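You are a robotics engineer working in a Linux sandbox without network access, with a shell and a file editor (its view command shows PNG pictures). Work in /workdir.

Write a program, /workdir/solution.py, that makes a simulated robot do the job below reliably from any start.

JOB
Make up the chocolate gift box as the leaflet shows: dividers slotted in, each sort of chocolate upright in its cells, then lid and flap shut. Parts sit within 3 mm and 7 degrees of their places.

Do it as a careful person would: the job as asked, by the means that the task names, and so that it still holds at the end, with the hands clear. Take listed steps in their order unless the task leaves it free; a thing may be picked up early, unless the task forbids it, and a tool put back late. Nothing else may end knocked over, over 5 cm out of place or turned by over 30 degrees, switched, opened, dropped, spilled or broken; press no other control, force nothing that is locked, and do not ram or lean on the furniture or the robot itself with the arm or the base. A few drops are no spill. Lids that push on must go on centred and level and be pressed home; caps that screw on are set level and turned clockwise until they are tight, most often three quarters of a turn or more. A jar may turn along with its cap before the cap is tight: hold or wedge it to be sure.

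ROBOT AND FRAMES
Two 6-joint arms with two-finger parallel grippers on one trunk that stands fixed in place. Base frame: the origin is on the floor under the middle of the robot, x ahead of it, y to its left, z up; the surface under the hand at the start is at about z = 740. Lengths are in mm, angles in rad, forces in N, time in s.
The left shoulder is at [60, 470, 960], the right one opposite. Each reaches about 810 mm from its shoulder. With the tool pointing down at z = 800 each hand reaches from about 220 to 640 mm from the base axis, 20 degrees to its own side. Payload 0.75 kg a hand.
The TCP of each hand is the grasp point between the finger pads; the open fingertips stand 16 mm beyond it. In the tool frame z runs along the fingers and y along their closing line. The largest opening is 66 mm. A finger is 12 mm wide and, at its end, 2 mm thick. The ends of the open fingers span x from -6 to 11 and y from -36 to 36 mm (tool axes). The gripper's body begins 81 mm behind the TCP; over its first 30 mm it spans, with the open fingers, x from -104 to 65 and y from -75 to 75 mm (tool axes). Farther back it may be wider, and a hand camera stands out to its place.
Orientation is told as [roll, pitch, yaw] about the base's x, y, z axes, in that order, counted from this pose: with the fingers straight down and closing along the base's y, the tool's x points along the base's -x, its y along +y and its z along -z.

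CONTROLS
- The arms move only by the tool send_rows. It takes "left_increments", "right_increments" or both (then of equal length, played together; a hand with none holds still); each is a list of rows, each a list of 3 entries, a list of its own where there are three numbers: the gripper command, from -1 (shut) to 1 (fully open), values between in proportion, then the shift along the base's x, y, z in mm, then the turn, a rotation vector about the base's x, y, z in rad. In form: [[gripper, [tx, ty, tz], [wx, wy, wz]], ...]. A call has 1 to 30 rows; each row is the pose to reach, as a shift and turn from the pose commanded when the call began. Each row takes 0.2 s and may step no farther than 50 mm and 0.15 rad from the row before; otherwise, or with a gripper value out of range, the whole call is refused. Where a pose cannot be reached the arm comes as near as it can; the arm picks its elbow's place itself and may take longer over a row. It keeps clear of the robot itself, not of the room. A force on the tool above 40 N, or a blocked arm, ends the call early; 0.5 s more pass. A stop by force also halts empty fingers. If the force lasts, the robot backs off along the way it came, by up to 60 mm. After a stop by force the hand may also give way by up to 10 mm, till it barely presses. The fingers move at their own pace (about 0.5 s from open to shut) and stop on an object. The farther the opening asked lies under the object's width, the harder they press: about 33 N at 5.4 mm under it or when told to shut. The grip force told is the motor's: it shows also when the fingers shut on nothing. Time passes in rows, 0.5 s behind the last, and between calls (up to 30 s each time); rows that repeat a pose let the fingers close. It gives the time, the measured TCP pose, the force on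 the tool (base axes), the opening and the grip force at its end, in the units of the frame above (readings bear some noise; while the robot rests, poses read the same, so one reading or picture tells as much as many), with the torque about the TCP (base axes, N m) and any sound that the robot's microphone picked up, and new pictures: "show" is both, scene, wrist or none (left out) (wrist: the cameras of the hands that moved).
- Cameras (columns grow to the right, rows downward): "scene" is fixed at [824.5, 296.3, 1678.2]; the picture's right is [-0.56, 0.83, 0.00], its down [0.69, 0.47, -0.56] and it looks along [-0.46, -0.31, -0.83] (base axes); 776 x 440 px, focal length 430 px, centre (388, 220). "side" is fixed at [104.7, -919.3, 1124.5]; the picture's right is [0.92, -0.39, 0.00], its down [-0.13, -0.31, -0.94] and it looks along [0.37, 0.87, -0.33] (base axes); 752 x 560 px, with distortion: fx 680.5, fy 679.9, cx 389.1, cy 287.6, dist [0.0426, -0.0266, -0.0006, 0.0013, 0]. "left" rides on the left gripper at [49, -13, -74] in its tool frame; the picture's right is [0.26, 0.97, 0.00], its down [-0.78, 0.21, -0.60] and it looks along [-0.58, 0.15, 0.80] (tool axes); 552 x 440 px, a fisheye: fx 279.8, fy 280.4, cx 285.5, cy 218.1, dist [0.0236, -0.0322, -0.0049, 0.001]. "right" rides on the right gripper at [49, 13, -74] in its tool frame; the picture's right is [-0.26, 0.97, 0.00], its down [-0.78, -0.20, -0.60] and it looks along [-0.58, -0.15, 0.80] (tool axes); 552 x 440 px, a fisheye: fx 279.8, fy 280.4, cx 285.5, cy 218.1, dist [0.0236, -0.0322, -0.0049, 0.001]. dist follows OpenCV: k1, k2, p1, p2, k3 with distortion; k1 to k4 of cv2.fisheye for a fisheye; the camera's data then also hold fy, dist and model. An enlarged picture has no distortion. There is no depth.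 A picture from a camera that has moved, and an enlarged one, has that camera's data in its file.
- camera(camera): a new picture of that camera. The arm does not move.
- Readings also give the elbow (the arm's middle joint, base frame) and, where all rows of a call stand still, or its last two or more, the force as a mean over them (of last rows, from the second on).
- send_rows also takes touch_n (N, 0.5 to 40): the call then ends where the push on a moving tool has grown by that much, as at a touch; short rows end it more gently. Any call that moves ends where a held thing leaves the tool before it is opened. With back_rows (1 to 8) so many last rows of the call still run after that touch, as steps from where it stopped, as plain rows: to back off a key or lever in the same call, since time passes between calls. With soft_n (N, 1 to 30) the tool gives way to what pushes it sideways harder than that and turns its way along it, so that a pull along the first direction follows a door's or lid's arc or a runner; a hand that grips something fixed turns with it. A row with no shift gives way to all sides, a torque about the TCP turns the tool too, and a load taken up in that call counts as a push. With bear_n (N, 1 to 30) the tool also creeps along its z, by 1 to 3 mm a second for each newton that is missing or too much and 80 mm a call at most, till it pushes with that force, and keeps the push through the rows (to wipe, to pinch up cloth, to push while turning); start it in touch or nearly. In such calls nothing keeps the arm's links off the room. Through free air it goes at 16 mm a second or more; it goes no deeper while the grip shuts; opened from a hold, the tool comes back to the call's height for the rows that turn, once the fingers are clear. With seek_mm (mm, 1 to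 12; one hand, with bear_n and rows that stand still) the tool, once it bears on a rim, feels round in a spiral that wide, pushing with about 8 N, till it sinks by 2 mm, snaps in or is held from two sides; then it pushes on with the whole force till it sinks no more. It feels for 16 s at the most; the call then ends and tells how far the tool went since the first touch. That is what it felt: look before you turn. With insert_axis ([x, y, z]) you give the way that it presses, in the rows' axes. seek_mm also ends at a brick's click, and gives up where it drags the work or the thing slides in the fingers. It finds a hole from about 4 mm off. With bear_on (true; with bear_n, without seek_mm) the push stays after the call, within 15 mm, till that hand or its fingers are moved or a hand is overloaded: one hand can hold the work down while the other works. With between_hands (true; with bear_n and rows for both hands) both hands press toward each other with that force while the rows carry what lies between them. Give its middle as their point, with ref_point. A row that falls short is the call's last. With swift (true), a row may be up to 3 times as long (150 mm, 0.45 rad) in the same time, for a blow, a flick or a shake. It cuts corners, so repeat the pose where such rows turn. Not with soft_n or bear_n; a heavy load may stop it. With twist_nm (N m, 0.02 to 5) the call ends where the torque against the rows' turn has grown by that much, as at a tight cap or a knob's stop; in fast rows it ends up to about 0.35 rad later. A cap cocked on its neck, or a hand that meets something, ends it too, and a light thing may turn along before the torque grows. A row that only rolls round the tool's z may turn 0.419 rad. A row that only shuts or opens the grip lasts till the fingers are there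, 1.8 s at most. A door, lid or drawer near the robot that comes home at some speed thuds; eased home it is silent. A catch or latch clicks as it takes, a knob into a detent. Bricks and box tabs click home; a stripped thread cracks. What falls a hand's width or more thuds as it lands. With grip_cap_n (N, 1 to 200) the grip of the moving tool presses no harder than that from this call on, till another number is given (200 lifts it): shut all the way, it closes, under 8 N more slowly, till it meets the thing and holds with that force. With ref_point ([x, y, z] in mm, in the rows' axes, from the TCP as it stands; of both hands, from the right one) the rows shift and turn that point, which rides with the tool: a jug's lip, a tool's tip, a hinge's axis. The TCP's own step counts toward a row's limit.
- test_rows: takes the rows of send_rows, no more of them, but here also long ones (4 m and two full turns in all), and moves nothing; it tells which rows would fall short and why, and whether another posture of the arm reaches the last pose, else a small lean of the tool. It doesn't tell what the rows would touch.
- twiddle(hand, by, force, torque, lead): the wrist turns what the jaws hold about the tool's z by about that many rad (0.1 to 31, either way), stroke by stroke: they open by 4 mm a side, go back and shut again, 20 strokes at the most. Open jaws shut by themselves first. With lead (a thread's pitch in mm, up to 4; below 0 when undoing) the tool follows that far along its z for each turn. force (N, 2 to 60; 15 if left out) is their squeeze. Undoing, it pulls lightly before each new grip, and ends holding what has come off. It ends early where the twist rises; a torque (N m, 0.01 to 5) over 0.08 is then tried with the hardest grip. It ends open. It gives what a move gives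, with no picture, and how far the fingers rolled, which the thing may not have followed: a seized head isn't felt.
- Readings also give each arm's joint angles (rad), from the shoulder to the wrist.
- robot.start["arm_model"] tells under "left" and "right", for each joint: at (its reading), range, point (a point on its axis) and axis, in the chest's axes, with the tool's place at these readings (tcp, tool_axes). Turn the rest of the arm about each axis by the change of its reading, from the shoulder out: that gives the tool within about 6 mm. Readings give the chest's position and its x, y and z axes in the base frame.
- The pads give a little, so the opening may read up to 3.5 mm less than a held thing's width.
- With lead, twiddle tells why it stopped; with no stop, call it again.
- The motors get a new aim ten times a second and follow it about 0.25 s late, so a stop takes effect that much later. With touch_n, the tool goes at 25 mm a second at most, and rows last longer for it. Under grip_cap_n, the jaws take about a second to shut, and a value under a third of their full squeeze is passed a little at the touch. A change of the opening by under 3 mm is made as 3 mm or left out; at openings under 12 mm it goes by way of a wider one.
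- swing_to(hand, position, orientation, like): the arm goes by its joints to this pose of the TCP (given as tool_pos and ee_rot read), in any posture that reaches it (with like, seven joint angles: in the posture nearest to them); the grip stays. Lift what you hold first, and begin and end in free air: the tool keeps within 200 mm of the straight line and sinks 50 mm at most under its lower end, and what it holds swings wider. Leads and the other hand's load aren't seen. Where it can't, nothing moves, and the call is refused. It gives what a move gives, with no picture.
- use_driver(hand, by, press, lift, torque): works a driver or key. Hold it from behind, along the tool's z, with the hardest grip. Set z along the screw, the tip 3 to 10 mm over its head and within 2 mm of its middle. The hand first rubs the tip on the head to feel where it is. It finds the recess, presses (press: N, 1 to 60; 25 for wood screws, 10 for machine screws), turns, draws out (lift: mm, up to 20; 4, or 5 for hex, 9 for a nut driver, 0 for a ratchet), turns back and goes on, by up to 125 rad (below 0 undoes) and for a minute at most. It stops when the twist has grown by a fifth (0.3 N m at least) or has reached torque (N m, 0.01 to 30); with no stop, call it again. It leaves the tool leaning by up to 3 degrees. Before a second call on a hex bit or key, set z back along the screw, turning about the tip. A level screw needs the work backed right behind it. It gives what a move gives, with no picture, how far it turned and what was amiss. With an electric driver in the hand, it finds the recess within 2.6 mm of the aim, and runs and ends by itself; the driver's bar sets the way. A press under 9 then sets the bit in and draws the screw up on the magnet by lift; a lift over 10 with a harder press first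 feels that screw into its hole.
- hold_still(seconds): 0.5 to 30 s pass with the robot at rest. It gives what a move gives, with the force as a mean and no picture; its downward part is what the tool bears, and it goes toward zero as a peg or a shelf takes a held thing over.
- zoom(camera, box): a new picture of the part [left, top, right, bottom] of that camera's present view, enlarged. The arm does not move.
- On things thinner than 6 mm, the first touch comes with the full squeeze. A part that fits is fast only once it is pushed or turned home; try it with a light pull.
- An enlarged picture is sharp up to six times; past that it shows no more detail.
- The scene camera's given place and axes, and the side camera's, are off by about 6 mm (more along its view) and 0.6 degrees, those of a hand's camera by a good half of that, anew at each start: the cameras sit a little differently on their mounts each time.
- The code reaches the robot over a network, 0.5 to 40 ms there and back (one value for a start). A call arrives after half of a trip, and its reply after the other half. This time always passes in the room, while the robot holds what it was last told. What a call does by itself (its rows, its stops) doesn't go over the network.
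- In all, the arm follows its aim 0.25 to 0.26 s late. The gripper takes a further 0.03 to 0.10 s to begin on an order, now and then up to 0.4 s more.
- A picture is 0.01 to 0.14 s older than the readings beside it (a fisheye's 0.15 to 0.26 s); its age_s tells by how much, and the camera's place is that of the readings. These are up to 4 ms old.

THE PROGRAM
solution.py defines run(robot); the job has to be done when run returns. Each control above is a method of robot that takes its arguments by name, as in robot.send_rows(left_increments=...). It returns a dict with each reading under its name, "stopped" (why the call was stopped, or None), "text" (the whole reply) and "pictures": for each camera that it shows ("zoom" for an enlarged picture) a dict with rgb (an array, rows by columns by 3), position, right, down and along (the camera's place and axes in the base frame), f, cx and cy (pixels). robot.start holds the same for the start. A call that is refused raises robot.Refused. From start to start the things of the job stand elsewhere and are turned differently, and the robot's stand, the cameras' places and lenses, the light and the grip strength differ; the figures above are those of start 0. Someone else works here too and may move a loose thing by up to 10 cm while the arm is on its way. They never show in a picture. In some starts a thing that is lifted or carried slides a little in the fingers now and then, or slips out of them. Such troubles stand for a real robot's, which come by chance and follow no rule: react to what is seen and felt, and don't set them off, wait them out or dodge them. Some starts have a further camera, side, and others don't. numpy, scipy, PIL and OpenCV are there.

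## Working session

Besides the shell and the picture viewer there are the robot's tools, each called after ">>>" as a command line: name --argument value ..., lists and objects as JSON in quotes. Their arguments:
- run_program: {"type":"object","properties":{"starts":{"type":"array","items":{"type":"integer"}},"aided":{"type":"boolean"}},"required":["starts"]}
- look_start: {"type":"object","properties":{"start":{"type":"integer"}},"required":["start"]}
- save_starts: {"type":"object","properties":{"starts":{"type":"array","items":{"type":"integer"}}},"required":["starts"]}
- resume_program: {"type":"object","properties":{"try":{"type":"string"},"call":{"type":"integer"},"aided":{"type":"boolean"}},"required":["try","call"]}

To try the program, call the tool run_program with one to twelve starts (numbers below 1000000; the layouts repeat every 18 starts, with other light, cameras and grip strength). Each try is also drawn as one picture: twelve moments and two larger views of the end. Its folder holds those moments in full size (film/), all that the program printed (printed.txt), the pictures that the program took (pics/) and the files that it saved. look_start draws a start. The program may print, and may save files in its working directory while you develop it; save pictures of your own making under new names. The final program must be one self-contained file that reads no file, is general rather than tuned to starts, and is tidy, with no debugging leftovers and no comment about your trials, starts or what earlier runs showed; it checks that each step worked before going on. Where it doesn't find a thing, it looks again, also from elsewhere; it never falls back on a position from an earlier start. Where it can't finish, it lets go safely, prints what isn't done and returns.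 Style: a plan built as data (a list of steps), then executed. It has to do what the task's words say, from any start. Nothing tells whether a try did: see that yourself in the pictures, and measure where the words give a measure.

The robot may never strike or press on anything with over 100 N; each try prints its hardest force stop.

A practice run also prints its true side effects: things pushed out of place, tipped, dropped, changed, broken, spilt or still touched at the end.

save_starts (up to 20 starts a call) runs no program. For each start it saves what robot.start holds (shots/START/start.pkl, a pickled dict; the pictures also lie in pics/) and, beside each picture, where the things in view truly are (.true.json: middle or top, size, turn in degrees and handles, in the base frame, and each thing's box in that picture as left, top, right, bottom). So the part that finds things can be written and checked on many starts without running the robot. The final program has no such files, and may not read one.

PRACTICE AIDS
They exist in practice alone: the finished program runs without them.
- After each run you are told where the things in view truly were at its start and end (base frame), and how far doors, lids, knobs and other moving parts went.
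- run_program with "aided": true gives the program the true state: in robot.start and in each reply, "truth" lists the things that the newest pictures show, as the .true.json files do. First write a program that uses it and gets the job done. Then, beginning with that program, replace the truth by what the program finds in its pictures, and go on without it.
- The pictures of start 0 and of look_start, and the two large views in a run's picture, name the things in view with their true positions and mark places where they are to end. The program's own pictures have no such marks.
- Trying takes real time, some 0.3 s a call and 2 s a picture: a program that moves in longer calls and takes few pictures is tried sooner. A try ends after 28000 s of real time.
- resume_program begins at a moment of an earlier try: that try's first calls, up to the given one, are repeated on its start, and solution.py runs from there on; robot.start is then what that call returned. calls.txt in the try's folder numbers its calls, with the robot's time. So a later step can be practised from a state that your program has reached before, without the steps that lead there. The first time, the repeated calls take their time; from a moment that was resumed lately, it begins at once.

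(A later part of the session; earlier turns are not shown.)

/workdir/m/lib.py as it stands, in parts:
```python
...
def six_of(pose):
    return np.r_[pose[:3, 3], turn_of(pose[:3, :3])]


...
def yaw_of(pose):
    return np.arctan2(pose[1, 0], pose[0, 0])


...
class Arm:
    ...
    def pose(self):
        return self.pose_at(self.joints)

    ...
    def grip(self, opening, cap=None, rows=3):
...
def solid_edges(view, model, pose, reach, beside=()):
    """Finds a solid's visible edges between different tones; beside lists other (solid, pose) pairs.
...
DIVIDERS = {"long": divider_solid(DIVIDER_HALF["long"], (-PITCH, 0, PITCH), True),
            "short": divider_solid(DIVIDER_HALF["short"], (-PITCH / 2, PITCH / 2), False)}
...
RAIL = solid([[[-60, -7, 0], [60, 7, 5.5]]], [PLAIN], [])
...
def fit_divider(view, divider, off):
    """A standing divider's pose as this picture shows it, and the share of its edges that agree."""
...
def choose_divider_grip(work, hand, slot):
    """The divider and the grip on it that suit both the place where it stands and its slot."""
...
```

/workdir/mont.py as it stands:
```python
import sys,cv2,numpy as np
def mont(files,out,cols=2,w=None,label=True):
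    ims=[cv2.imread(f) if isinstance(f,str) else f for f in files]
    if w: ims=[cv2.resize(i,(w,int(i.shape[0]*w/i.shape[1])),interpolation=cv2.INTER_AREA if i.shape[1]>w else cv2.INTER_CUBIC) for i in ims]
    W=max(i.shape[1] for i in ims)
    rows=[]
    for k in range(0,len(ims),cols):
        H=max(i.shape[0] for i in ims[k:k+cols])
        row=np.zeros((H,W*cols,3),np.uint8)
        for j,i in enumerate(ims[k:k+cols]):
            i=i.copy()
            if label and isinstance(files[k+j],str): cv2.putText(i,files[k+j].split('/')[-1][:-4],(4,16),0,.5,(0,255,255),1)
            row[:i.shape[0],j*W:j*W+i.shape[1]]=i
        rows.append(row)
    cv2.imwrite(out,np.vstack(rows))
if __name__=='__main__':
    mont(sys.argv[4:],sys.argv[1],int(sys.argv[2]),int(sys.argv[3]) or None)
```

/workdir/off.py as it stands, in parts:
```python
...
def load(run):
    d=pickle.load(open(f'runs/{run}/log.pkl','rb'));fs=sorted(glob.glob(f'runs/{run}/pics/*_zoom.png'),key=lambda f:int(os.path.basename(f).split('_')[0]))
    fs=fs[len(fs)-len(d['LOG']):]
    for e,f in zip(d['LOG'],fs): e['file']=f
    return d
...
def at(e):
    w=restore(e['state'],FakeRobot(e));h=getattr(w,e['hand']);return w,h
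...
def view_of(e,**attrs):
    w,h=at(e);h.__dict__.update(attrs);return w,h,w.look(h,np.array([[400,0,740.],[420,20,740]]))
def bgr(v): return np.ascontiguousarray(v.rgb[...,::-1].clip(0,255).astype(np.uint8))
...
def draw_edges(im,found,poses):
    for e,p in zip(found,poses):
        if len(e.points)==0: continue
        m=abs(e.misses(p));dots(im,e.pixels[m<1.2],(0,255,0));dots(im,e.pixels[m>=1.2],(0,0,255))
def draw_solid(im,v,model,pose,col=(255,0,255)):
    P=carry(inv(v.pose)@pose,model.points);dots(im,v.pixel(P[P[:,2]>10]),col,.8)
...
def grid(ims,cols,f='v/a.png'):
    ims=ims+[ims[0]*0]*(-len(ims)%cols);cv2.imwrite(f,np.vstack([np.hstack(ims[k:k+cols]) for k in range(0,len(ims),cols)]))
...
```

```bash
cd /workdir; grep -n '!!\|heard\|==' runs/033_start46/dbg.txt | cut -c1-220 | head -40; echo; grep -n '!!\|heard\|==' runs/033_start47/dbg.txt | cut -c1-220 | head -40; cat runs/033_start46/printed.txt | cut -c1-300 | head -20;  cat runs/033_start47/printed.txt | cut -c1-300 | head -20
```

```text
1:== fing call 6 pic 2 t 9.7 real 8 cpu 0
2:== find call 9 pic 3 t 17.0 real 14 cpu 1
3:== cal call 30 pic 11 t 69.0 real 56 cpu 2
4:== survey call 54 pic 22 t 124.8 real 113 cpu 11
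12:== near call 71 pic 24 t 175.9 real 147 cpu 12
38:== div0 call 117 pic 40 t 238.8 real 224 cpu 13
40:!! Trouble('no long divider is within reach') ['seat_divider', 'pick_divider', 'choose_divider_grip'] call 120 pic 41
65:== div1 call 201 pic 69 t 399.6 real 384 cpu 24
90:== div2 call 257 pic 85 t 478.5 real 476 cpu 26
96:!! Trouble('the fingers closed on something thicker than a divider') ['seat_divider', 'pick_divider'] call 272 pic 87
127:== div3 call 359 pic 119 t 670.7 real 664 cpu 42
152:== div4 call 409 pic 135 t 742.7 real 759 cpu 49
164:== choc1 call 435 pic 139 t 793.4 real 805 cpu 52
176:== choc2 call 465 pic 143 t 842.4 real 855 cpu 54
188:== choc3 call 482 pic 147 t 876.8 real 889 cpu 56
200:== choc4 call 500 pic 151 t 912.9 real 925 cpu 58
212:== choc5 call 519 pic 155 t 946.5 real 957 cpu 60
224:== choc6 call 538 pic 159 t 983.1 real 993 cpu 62
237:== choc7 call 557 pic 164 t 1018.2 real 1032 cpu 64
249:== choc8 call 576 pic 168 t 1054.5 real 1069 cpu 66
261:== choc9 call 596 pic 172 t 1091.9 real 1110 cpu 69
273:== choc10 call 621 pic 176 t 1135.3 real 1151 cpu 71
300:== choc11 call 673 pic 185 t 1236.5 real 1237 cpu 79
327:== choc12 call 723 pic 194 t 1337.0 real 1330 cpu 86
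340:== insp call 725 pic 195 t 1340.0 real 1333 cpu 87
344:    1375.5 heard: thud
346:== lid call 739 pic 197 t 1385.2 real 1369 cpu 88
350:    1410.4 heard: click
353:== flap call 750 pic 199 t 1417.5 real 1396 cpu 90

1:== fing call 6 pic 2 t 10.5 real 8 cpu 0
2:== find call 9 pic 3 t 18.0 real 15 cpu 1
3:== cal call 30 pic 11 t 67.6 real 56 cpu 2
4:== survey call 54 pic 22 t 123.7 real 115 cpu 11
7:!! Trouble("the box isn't where it was") ['draw_box_near', 'carry_box', 'see_box'] call 59 pic 23
32:== near call 158 pic 45 t 400.2 real 323 cpu 22
52:== div0 call 190 pic 57 t 448.1 real 379 cpu 23
71:== div1 call 223 pic 69 t 496.8 real 434 cpu 25
96:== div2 call 269 pic 85 t 558.7 real 507 cpu 27
99:!! Trouble('the left arm stopped: stopped in row 4 (left hand): the force on the tool passed its limit at 41 N (the readings are from after the stop); the commanded pose is now the measured one') ['seat_divider', 'pic
118:== div3 call 343 pic 111 t 717.1 real 649 cpu 39
143:== div4 call 390 pic 127 t 783.4 real 736 cpu 43
155:== choc1 call 413 pic 131 t 830.1 real 777 cpu 45
167:== choc2 call 434 pic 135 t 865.2 real 811 cpu 47
179:== choc3 call 452 pic 139 t 898.5 real 846 cpu 49
207:== choc4 call 504 pic 149 t 1003.4 real 950 cpu 55
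219:== choc5 call 528 pic 153 t 1046.9 real 992 cpu 57
231:== choc6 call 552 pic 157 t 1087.1 real 1034 cpu 59
243:== choc7 call 576 pic 161 t 1127.8 real 1072 cpu 61
262:== choc8 call 613 pic 167 t 1195.7 real 1136 cpu 66
296:== choc9 call 673 pic 178 t 1315.7 real 1235 cpu 75
315:== choc10 call 707 pic 184 t 1384.5 real 1303 cpu 80
341:== choc11 call 760 pic 192 t 1491.2 real 1407 cpu 86
367:== choc12 call 810 pic 200 t 1592.1 real 1496 cpu 93
380:== insp call 812 pic 201 t 1594.8 real 1498 cpu 93
384:    1627.0 heard: thud
386:== lid call 824 pic 203 t 1635.4 real 1528 cpu 95
390:    1661.2 heard: click
393:== flap call 834 pic 205 t 1668.5 real 1554 cpu 96
slot in divider 2 (long): no long divider is within reach
slot in divider 4 (short): the fingers closed on something thicker than a divider
draw the box near: the box isn't where it was
slot in divider 4 (short): the left arm stopped: stopped in row 4 (left hand): the force on the tool passed its limit at 41 N (the readings are from after the stop); the commanded pose is now the measured one
```

```bash
cd /workdir; sed -n 1,12p runs/033_start46/dbg.txt | cut -c1-200; sed -n 90,100p runs/033_start46/dbg.txt | cut -c1-200; sed -n 1,12p runs/033_start47/dbg.txt | cut -c1-200; sed -n 96,102p runs/033_start47/dbg.txt | cut -c1-300; cat > t50.py <<'E'
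# truth of dividers vs bench at pictures
import sys
exec(open('off.py').read())
d=load(sys.argv[1])
for n in map(int,sys.argv[2:]):
    e=d['LOG'][n];w,h=at(e);print(n,e['stack'][:3],e['hand'])
    print('  known',[(x.kind[0],x.pose[:3,3].round(),round(np.degrees(yaw_of(x.pose)))) for x in w.bench.dividers],'box',w.bench.box[:2,3].round(),round(np.degrees(yaw_of(w.bench.box))))
    print('  true',[(t['name'][:5],t['centre'],t['turn'],t['tilt']) for t in e['truth'] or [] if not t['name'].endswith('chocolate')])
E
python3 t50.py 033_start46 16 17 18 22 24 25 40 85 86 87; python3 t50.py 033_start47 10 21 22 23 24 85 86 87
```

```text
== fing call 6 pic 2 t 9.7 real 8 cpu 0
== find call 9 pic 3 t 17.0 real 14 cpu 1
== cal call 30 pic 11 t 69.0 real 56 cpu 2
== survey call 54 pic 22 t 124.8 real 113 cpu 11
2 ['s', 'l', 'l', 's', 's', 's'] 12 [428.6  31.2] 27
      grip left 26.0 26.1 0.1 [302.1 481.2 943.7] call 57
      settle left 2 [0.5 0.4 4.1] call 62
      settle left 1 [1.2 0.2 6.9] call 63
      grip left 0.0 6.2 26.1 [355.4  -8.1 776.9] call 64
      settle left 1 [0.4 0.4 6.2] call 66
      grip left 22.0 22.2 0.1 [261.2  63.5 777.8] call 67
== near call 71 pic 24 t 175.9 real 147 cpu 12
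== div2 call 257 pic 85 t 478.5 real 476 cpu 26
      grip right 66.0 65.9 0.1 [ 365.2 -136.7  841.7] call 258
      settle left 1 [1.3 0.6 4.6] call 265
      settle left 4 [ 2.   3.  11.4] call 269
      grip left 0.0 13.7 20.3 [410.4 338.6 778.7] call 270
      grip left 18.0 17.9 0.1 [409.5 338.8 778.6] call 271
!! Trouble('the fingers closed on something thicker than a divider') ['seat_divider', 'pick_divider'] call 272 pic 87
      grip right 66.0 65.9 0.0 [ 299.7 -481.4  941. ] call 302
      settle left 2 [0.7 0.7 6.9] call 310
      settle left 3 [0.7 1.1 3.9] call 313
      grip left 0.0 1.6 18.1 [410.6 336.6 781.3] call 314
== fing call 6 pic 2 t 10.5 real 8 cpu 0
== find call 9 pic 3 t 18.0 real 15 cpu 1
== cal call 30 pic 11 t 67.6 real 56 cpu 2
== survey call 54 pic 22 t 123.7 real 115 cpu 11
2 ['l', 'l', 's', 's', 's'] 11 [411.7  86.5] 78
      grip left 26.0 25.9 0.1 [302.3 480.5 945.5] call 57
!! Trouble("the box isn't where it was") ['draw_box_near', 'carry_box', 'see_box'] call 59 pic 23
      grip left 26.0 25.9 0.0 [302.5 480.9 946.9] call 97
      settle left 2 [0.8 1.7 5.2] call 101
      settle left 2 [1.1 0.4 3.6] call 103
      grip left 0.0 6.5 21.6 [484.3 165.7 781.1] call 104
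      settle left 1 [1.5 1.2 1.8] call 107
== div2 call 269 pic 85 t 558.7 real 507 cpu 27
      grip right 66.0 66.1 0.0 [ 322.6 -106.7  849. ] call 270
      settle left 1 [0.7 0.4 6.2] call 277
!! Trouble('the left arm stopped: stopped in row 4 (left hand): the force on the tool passed its limit at 41 N (the readings are from after the stop); the commanded pose is now the measured one') ['seat_divider', 'pick_divider', 'f', 'settle', 'move', 'follow', 'follow', 'play'] call 279 pic 87
      grip right 66.0 66.1 0.0 [ 300.7 -482.2  942.2] call 310
      settle left 1 [0.4 1.5 5.8] call 317
      settle left 1 [0.4 0.1 0.8] call 318
16 ['look', 'look_down', 'survey'] left
  known [] box [429.  31.] 27
10 ['look', 'calibrate', 'g'] right
  known [] box [413.  88.] 78Traceback (most recent call last):
  File "/workdir/t50.py", line 8, in <module>
    print('  true',[(t['name'][:5],t['centre'],t['turn'],t['tilt']) for t in e['truth'] or [] if not t['name'].endswith('chocolate')])
                                               ~^^^^^^^^
KeyError: 'turn'
Traceback (most recent call last):
  File "/workdir/t50.py", line 8, in <module>
    print('  true',[(t['name'][:5],t['centre'],t['turn'],t['tilt']) for t in e['truth'] or [] if not t['name'].endswith('chocolate')])
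                                               ~^^^^^^^^
KeyError: 'turn'
```

```bash
cd /workdir; sed -i "s/t\['turn'\],t\['tilt'\]/t.get('yaw'),t.get('tilt')/" t50.py; python3 - <<'E'
import pickle
d=pickle.load(open('/workdir/runs/033_start46/log.pkl','rb'));print(d['LOG'][17]['truth'][0])
E
python3 t50.py 033_start46 16 17 18 22 24 25 40 85 86 87; python3 t50.py 033_start47 10 21 22 23 24 85 86 87
```

```text
{'name': 'chocolate gift box', 'centre': [432.0, 30.0, 757.0], 'size': [174.0, 133.0, 35.0], 'yaw': 27.0, 'tilt': 0, 'foot_top_z': [740.0, 775.0]}
16 ['look', 'look_down', 'survey'] left
  known [] box [429.  31.] 27
  true [('choco', [432.0, 30.0, 757.0], 27.0, 0), ('long ', [543.0, 342.0, 766.0], -89.0, 0), ('long ', [501.0, 341.0, 766.0], -89.0, 0), ('short', [459.0, 340.0, 766.0], -89.0, 0), ('short', [417.0, 340.0, 766.0], -89.0, 0), ('short', [375.0, 339.0, 766.0], -89.0, 0)]
17 ['look', 'look_down', 'survey'] left
  known [] box [429.  31.] 27
  true [('choco', [432.0, 30.0, 757.0], 27.0, 0), ('long ', [543.0, 342.0, 766.0], -89.0, 0), ('long ', [501.0, 341.0, 766.0], -89.0, 0), ('short', [459.0, 340.0, 766.0], -89.0, 0), ('short', [417.0, 340.0, 766.0], -89.0, 0), ('short', [375.0, 339.0, 766.0], -89.0, 0)]
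18 ['look', 'look_down', 'survey'] left
  known [] box [429.  31.] 27
  true [('choco', [432.0, 30.0, 757.0], 27.0, 0), ('long ', [543.0, 342.0, 766.0], -89.0, 0), ('long ', [501.0, 341.0, 766.0], -89.0, 0), ('short', [459.0, 340.0, 766.0], -89.0, 0), ('short', [417.0, 340.0, 766.0], -89.0, 0), ('short', [375.0, 339.0, 766.0], -89.0, 0)]
22 ['look', 'look_at_box', 'carry_box'] left
  known [('s', array([371., 339., 753.]), 91), ('l', array([497., 341., 752.]), 91), ('l', array([539., 342., 752.]), 91), ('s', array([413., 340., 751.]), 91), ('s', array([454., 341., 752.]), 92), ('s', array([543., 366., 753.]), 90)] box [429.  31.] 27
  true [('choco', [432.0, 30.0, 757.0], 27.0, 0), ('long ', [543.0, 342.0, 766.0], -89.0, 0), ('long ', [501.0, 341.0, 766.0], -89.0, 0), ('short', [459.0, 340.0, 766.0], -89.0, 0), ('short', [417.0, 340.0, 766.0], -89.0, 0), ('short', [375.0, 339.0, 766.0], -89.0, 0)]
24 ['look', 'look_at_box', 'watch_box'] right
  known [('s', array([371., 339., 753.]), 91), ('l', array([497., 341., 752.]), 91), ('l', array([539., 342., 752.]), 91), ('s', array([413., 340., 751.]), 91), ('s', array([454., 341., 752.]), 92), ('s', array([543., 366., 753.]), 90)] box [332.  20.] -30
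  true [('choco', [337.0, 22.0, 757.0], -30.0, 0), ('long ', [543.0, 342.0, 766.0], -89.0, 0), ('long ', [501.0, 341.0, 766.0], -89.0, 0), ('short', [459.0, 340.0, 766.0], -89.0, 0), ('short', [417.0, 340.0, 766.0], -89.0, 0), ('short', [375.0, 339.0, 766.0], -89.0, 0)]
25 ['look', 'pick_divider', 'seat_divider'] left
  known [('s', array([371., 339., 753.]), 91), ('l', array([497., 341., 752.]), 91), ('l', array([539., 342., 752.]), 91), ('s', array([413., 340., 751.]), 91), ('s', array([454., 341., 752.]), 92), ('s', array([543., 366., 753.]), 90)] box [332.  20.] -30
  true [('choco', [337.0, 22.0, 757.0], -30.0, 0), ('long ', [543.0, 342.0, 766.0], -89.0, 0), ('long ', [501.0, 341.0, 766.0], -89.0, 0), ('short', [459.0, 340.0, 766.0], -89.0, 0), ('short', [417.0, 340.0, 766.0], -89.0, 0), ('short', [375.0, 339.0, 766.0], -89.0, 0)]
40 ['look', 'look_at_box', 'watch_box'] right
  known [('s', array([371., 339., 753.]), 91), ('l', array([539., 342., 752.]), 91), ('s', array([413., 340., 751.]), 91), ('s', array([454., 341., 752.]), 92), ('s', array([543., 366., 753.]), 90)] box [337.  20.] -30
  true [('choco', [338.0, 21.0, 757.0], -30.0, 0), ('long ', [544.0, 342.0, 766.0], -89.0, 0), ('long ', [348.0, 39.0, 755.0], -30.0, 0), ('short', [460.0, 340.0, 766.0], -89.0, 0), ('short', [418.0, 340.0, 766.0], -89.0, 0), ('short', [376.0, 339.0, 766.0], -89.0, 0)]
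85 ['look', 'look_at_box', 'watch_box'] right
  known [('s', array([453., 341., 752.]), 92), ('s', array([412., 341., 752.]), 92)] box [331.  18.] -30
  true [('choco', [336.0, 21.0, 757.0], -30.0, 0), ('long ', [325.0, 3.0, 755.0], -30.0, 0), ('long ', [346.0, 39.0, 755.0], -30.0, 0), ('short', [460.0, 340.0, 766.0], -89.0, 0), ('short', [418.0, 340.0, 766.0], -89.0, 0), ('short', [371.0, 1.0, 755.0], -120.0, 0)]
86 ['look', 'pick_divider', 'seat_divider'] left
  known [('s', array([453., 341., 752.]), 92), ('s', array([412., 341., 752.]), 92)] box [331.  18.] -30
  true [('choco', [336.0, 21.0, 757.0], -30.0, 0), ('long ', [325.0, 3.0, 755.0], -30.0, 0), ('long ', [346.0, 39.0, 755.0], -30.0, 0), ('short', [460.0, 340.0, 766.0], -89.0, 0), ('short', [418.0, 340.0, 766.0], -89.0, 0), ('short', [371.0, 1.0, 755.0], -120.0, 0)]
87 ['look', 'look_at_box', 'look_into_box'] right
  known [('s', array([453., 341., 752.]), 92)] box [331.  18.] -30
  true [('choco', [336.0, 21.0, 757.0], -30.0, 0), ('long ', [325.0, 3.0, 755.0], -30.0, 0), ('long ', [346.0, 39.0, 755.0], -30.0, 0), ('short', [459.0, 340.0, 766.0], -89.0, 0), ('short', [417.0, 339.0, 766.0], -89.0, 0), ('short', [371.0, 1.0, 755.0], -120.0, 0)]
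10 ['look', 'calibrate', 'g'] right
  known [] box [413.  88.] 78
  true [('choco', [411.0, 86.0, 757.0], 77.0, 0), ('long ', [542.0, 342.0, 766.0], -96.0, 0), ('long ', [500.0, 347.0, 766.0], -96.0, 0), ('short', [459.0, 351.0, 766.0], -96.0, 0), ('short', [417.0, 356.0, 766.0], -96.0, 0), ('short', [375.0, 360.0, 766.0], -96.0, 0)]
21 ['look', 'look_down', 'survey'] left
  known [] box [412.  87.] 78
  true [('choco', [411.0, 86.0, 757.0], 77.0, 0), ('long ', [542.0, 342.0, 766.0], -96.0, 0), ('long ', [500.0, 347.0, 766.0], -96.0, 0), ('short', [459.0, 351.0, 766.0], -96.0, 0), ('short', [417.0, 356.0, 766.0], -96.0, 0), ('short', [375.0, 360.0, 766.0], -96.0, 0)]
22 ['look', 'look_at_box', 'carry_box'] left
  known [('l', array([547., 346., 754.]), 85), ('l', array([505., 349., 754.]), 85), ('s', array([462., 353., 755.]), 85), ('s', array([420., 357., 755.]), 85), ('s', array([378., 361., 756.]), 85)] box [412.  87.] 78
  true [('choco', [472.0, 84.0, 757.0], 80.0, 0), ('long ', [542.0, 342.0, 766.0], -96.0, 0), ('long ', [500.0, 347.0, 766.0], -96.0, 0), ('short', [459.0, 351.0, 766.0], -96.0, 0), ('short', [417.0, 356.0, 766.0], -96.0, 0), ('short', [375.0, 360.0, 766.0], -96.0, 0)]
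23 ['look', 'look_at_box', 'look_into_box'] right
  known [('l', array([547., 346., 754.]), 85), ('l', array([505., 349., 754.]), 85), ('s', array([462., 353., 755.]), 85), ('s', array([420., 357., 755.]), 85), ('s', array([378., 361., 756.]), 85)] box [412.  87.] 78
  true [('choco', [472.0, 84.0, 757.0], 80.0, 0), ('long ', [542.0, 342.0, 766.0], -96.0, 0), ('long ', [500.0, 347.0, 766.0], -96.0, 0), ('short', [459.0, 351.0, 766.0], -96.0, 0), ('short', [417.0, 356.0, 766.0], -96.0, 0), ('short', [375.0, 360.0, 766.0], -96.0, 0)]
24 ['look', 'look_down', 'find_box'] left
  known [('l', array([547., 346., 754.]), 85), ('l', array([505., 349., 754.]), 85), ('s', array([462., 353., 755.]), 85), ('s', array([420., 357., 755.]), 85), ('s', array([378., 361., 756.]), 85)] box [412.  87.] 78
  true [('choco', [472.0, 84.0, 757.0], 80.0, 0), ('long ', [542.0, 342.0, 766.0], -96.0, 0), ('long ', [500.0, 347.0, 766.0], -96.0, 0), ('short', [459.0, 351.0, 766.0], -96.0, 0), ('short', [417.0, 356.0, 766.0], -96.0, 0), ('short', [375.0, 360.0, 766.0], -96.0, 0)]
85 ['look', 'look_at_box', 'watch_box'] right
  known [('s', array([462., 352., 755.]), 85), ('s', array([420., 356., 756.]), 85)] box [331.  51.] -39
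  true [('choco', [332.0, 51.0, 757.0], -40.0, 0), ('long ', [319.0, 36.0, 755.0], -40.0, 0), ('long ', [345.0, 67.0, 755.0], -40.0, 0), ('short', [453.0, 352.0, 766.0], -96.0, 7), ('short', [412.0, 356.0, 766.0], -96.0, 7), ('short', [363.0, 25.0, 755.0], -130.0, 0)]
86 ['look', 'pick_divider', 'seat_divider'] left
  known [('s', array([462., 352., 755.]), 85), ('s', array([420., 356., 756.]), 85)] box [331.  51.] -39
  true [('choco', [332.0, 51.0, 757.0], -40.0, 0), ('long ', [319.0, 36.0, 755.0], -40.0, 0), ('long ', [345.0, 67.0, 755.0], -40.0, 0), ('short', [453.0, 352.0, 766.0], -96.0, 7), ('short', [412.0, 356.0, 766.0], -96.0, 7), ('short', [363.0, 25.0, 755.0], -130.0, 0)]
87 ['look', 'look_at_box', 'look_into_box'] right
  known [('s', array([462., 352., 755.]), 85), ('s', array([420., 356., 756.]), 85)] box [331.  51.] -39
  true [('choco', [332.0, 51.0, 757.0], -40.0, 0), ('long ', [319.0, 36.0, 755.0], -40.0, 0), ('long ', [345.0, 67.0, 755.0], -40.0, 0), ('short', [455.0, 351.0, 766.0], -96.0, 0), ('short', [413.0, 356.0, 766.0], -96.0, 0), ('short', [363.0, 25.0, 755.0], -130.0, 0)]
```

```bash
cd /workdir; cat > t51.py <<'E'
# python3 t51.py RUN:n ... pick_divider fits
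import sys
exec(open('off.py').read())
ims=[]
for a in sys.argv[1:]:
    run,n=a.split(':');d=load(run);e=d['LOG'][int(n)];w,h,v=view_of(e)
    slot=len(w.bench.seated);dv,grip=choose_divider_grip(w,h,slot);pose,share=fit_divider(v,dv,9)
    print(a,dv.kind,dv.pose[:3,3],pose[:3,3],six_of(inv(dv.pose)@pose)*[1,1,1,57,57,57],round(share,2),'grip',grip[:3,3],grip[:3,2],[(t['centre'],t['tilt']) for t in e['truth'] if norm(np.subtract(t['centre'],dv.pose[:3,3]))<25])
    im=bgr(v);P=inv(v.pose)@pose;E=solid_edges(v,DIVIDERS[dv.kind],P,3,[(RAIL,P)]);draw_solid(im,v,DIVIDERS[dv.kind],pose);draw_edges(im,[E],[P]);ims.append(cv2.resize(im,(900,int(900*im.shape[0]/im.shape[1]))))
H=max(i.shape[0] for i in ims);grid([np.pad(i,((0,H-i.shape[0]),(0,0),(0,0))) for i in ims],2)
E
python3 t51.py 033_start46:86 033_start47:86 033_start47:70 033_start46:70
```

```text
033_start46:86 short [412.3 340.7 752.1] [411.4 337.3 753.1] [-3.4  1.   1.1  0.1 -0.  -0.4] 0.96 grip [ 0.   0.  28.5] [ 0.  0. -1.] [([418.0, 340.0, 766.0], 0)]
033_start47:86 short [419.6 356.  755.8] [414.8 355.2 742.5] [ -1.2   4.6 -13.3  -0.3   0.4  -0.4] 0.91 grip [ 0.   0.  28.5] [ 0.  0. -1.] [([412.0, 356.0, 766.0], 7)]
033_start47:70 short [378.  359.6 755.8] [370.8 359.4 755.6] [-0.8  7.1 -0.2  0.4 -0.3  0. ] 0.99 grip [ 0.   0.  28.5] [ 0.  0. -1.] [([373.0, 360.0, 766.0], 0)]
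033_start46:70 short [372.  339.3 753.6] [369.2 336.7 752.8] [-2.6  2.9 -0.8 -0.1 -0.2  0. ] 0.93 grip [ 0.   0.  28.5] [ 0.  0. -1.] [([376.0, 339.0, 766.0], 0)]
```

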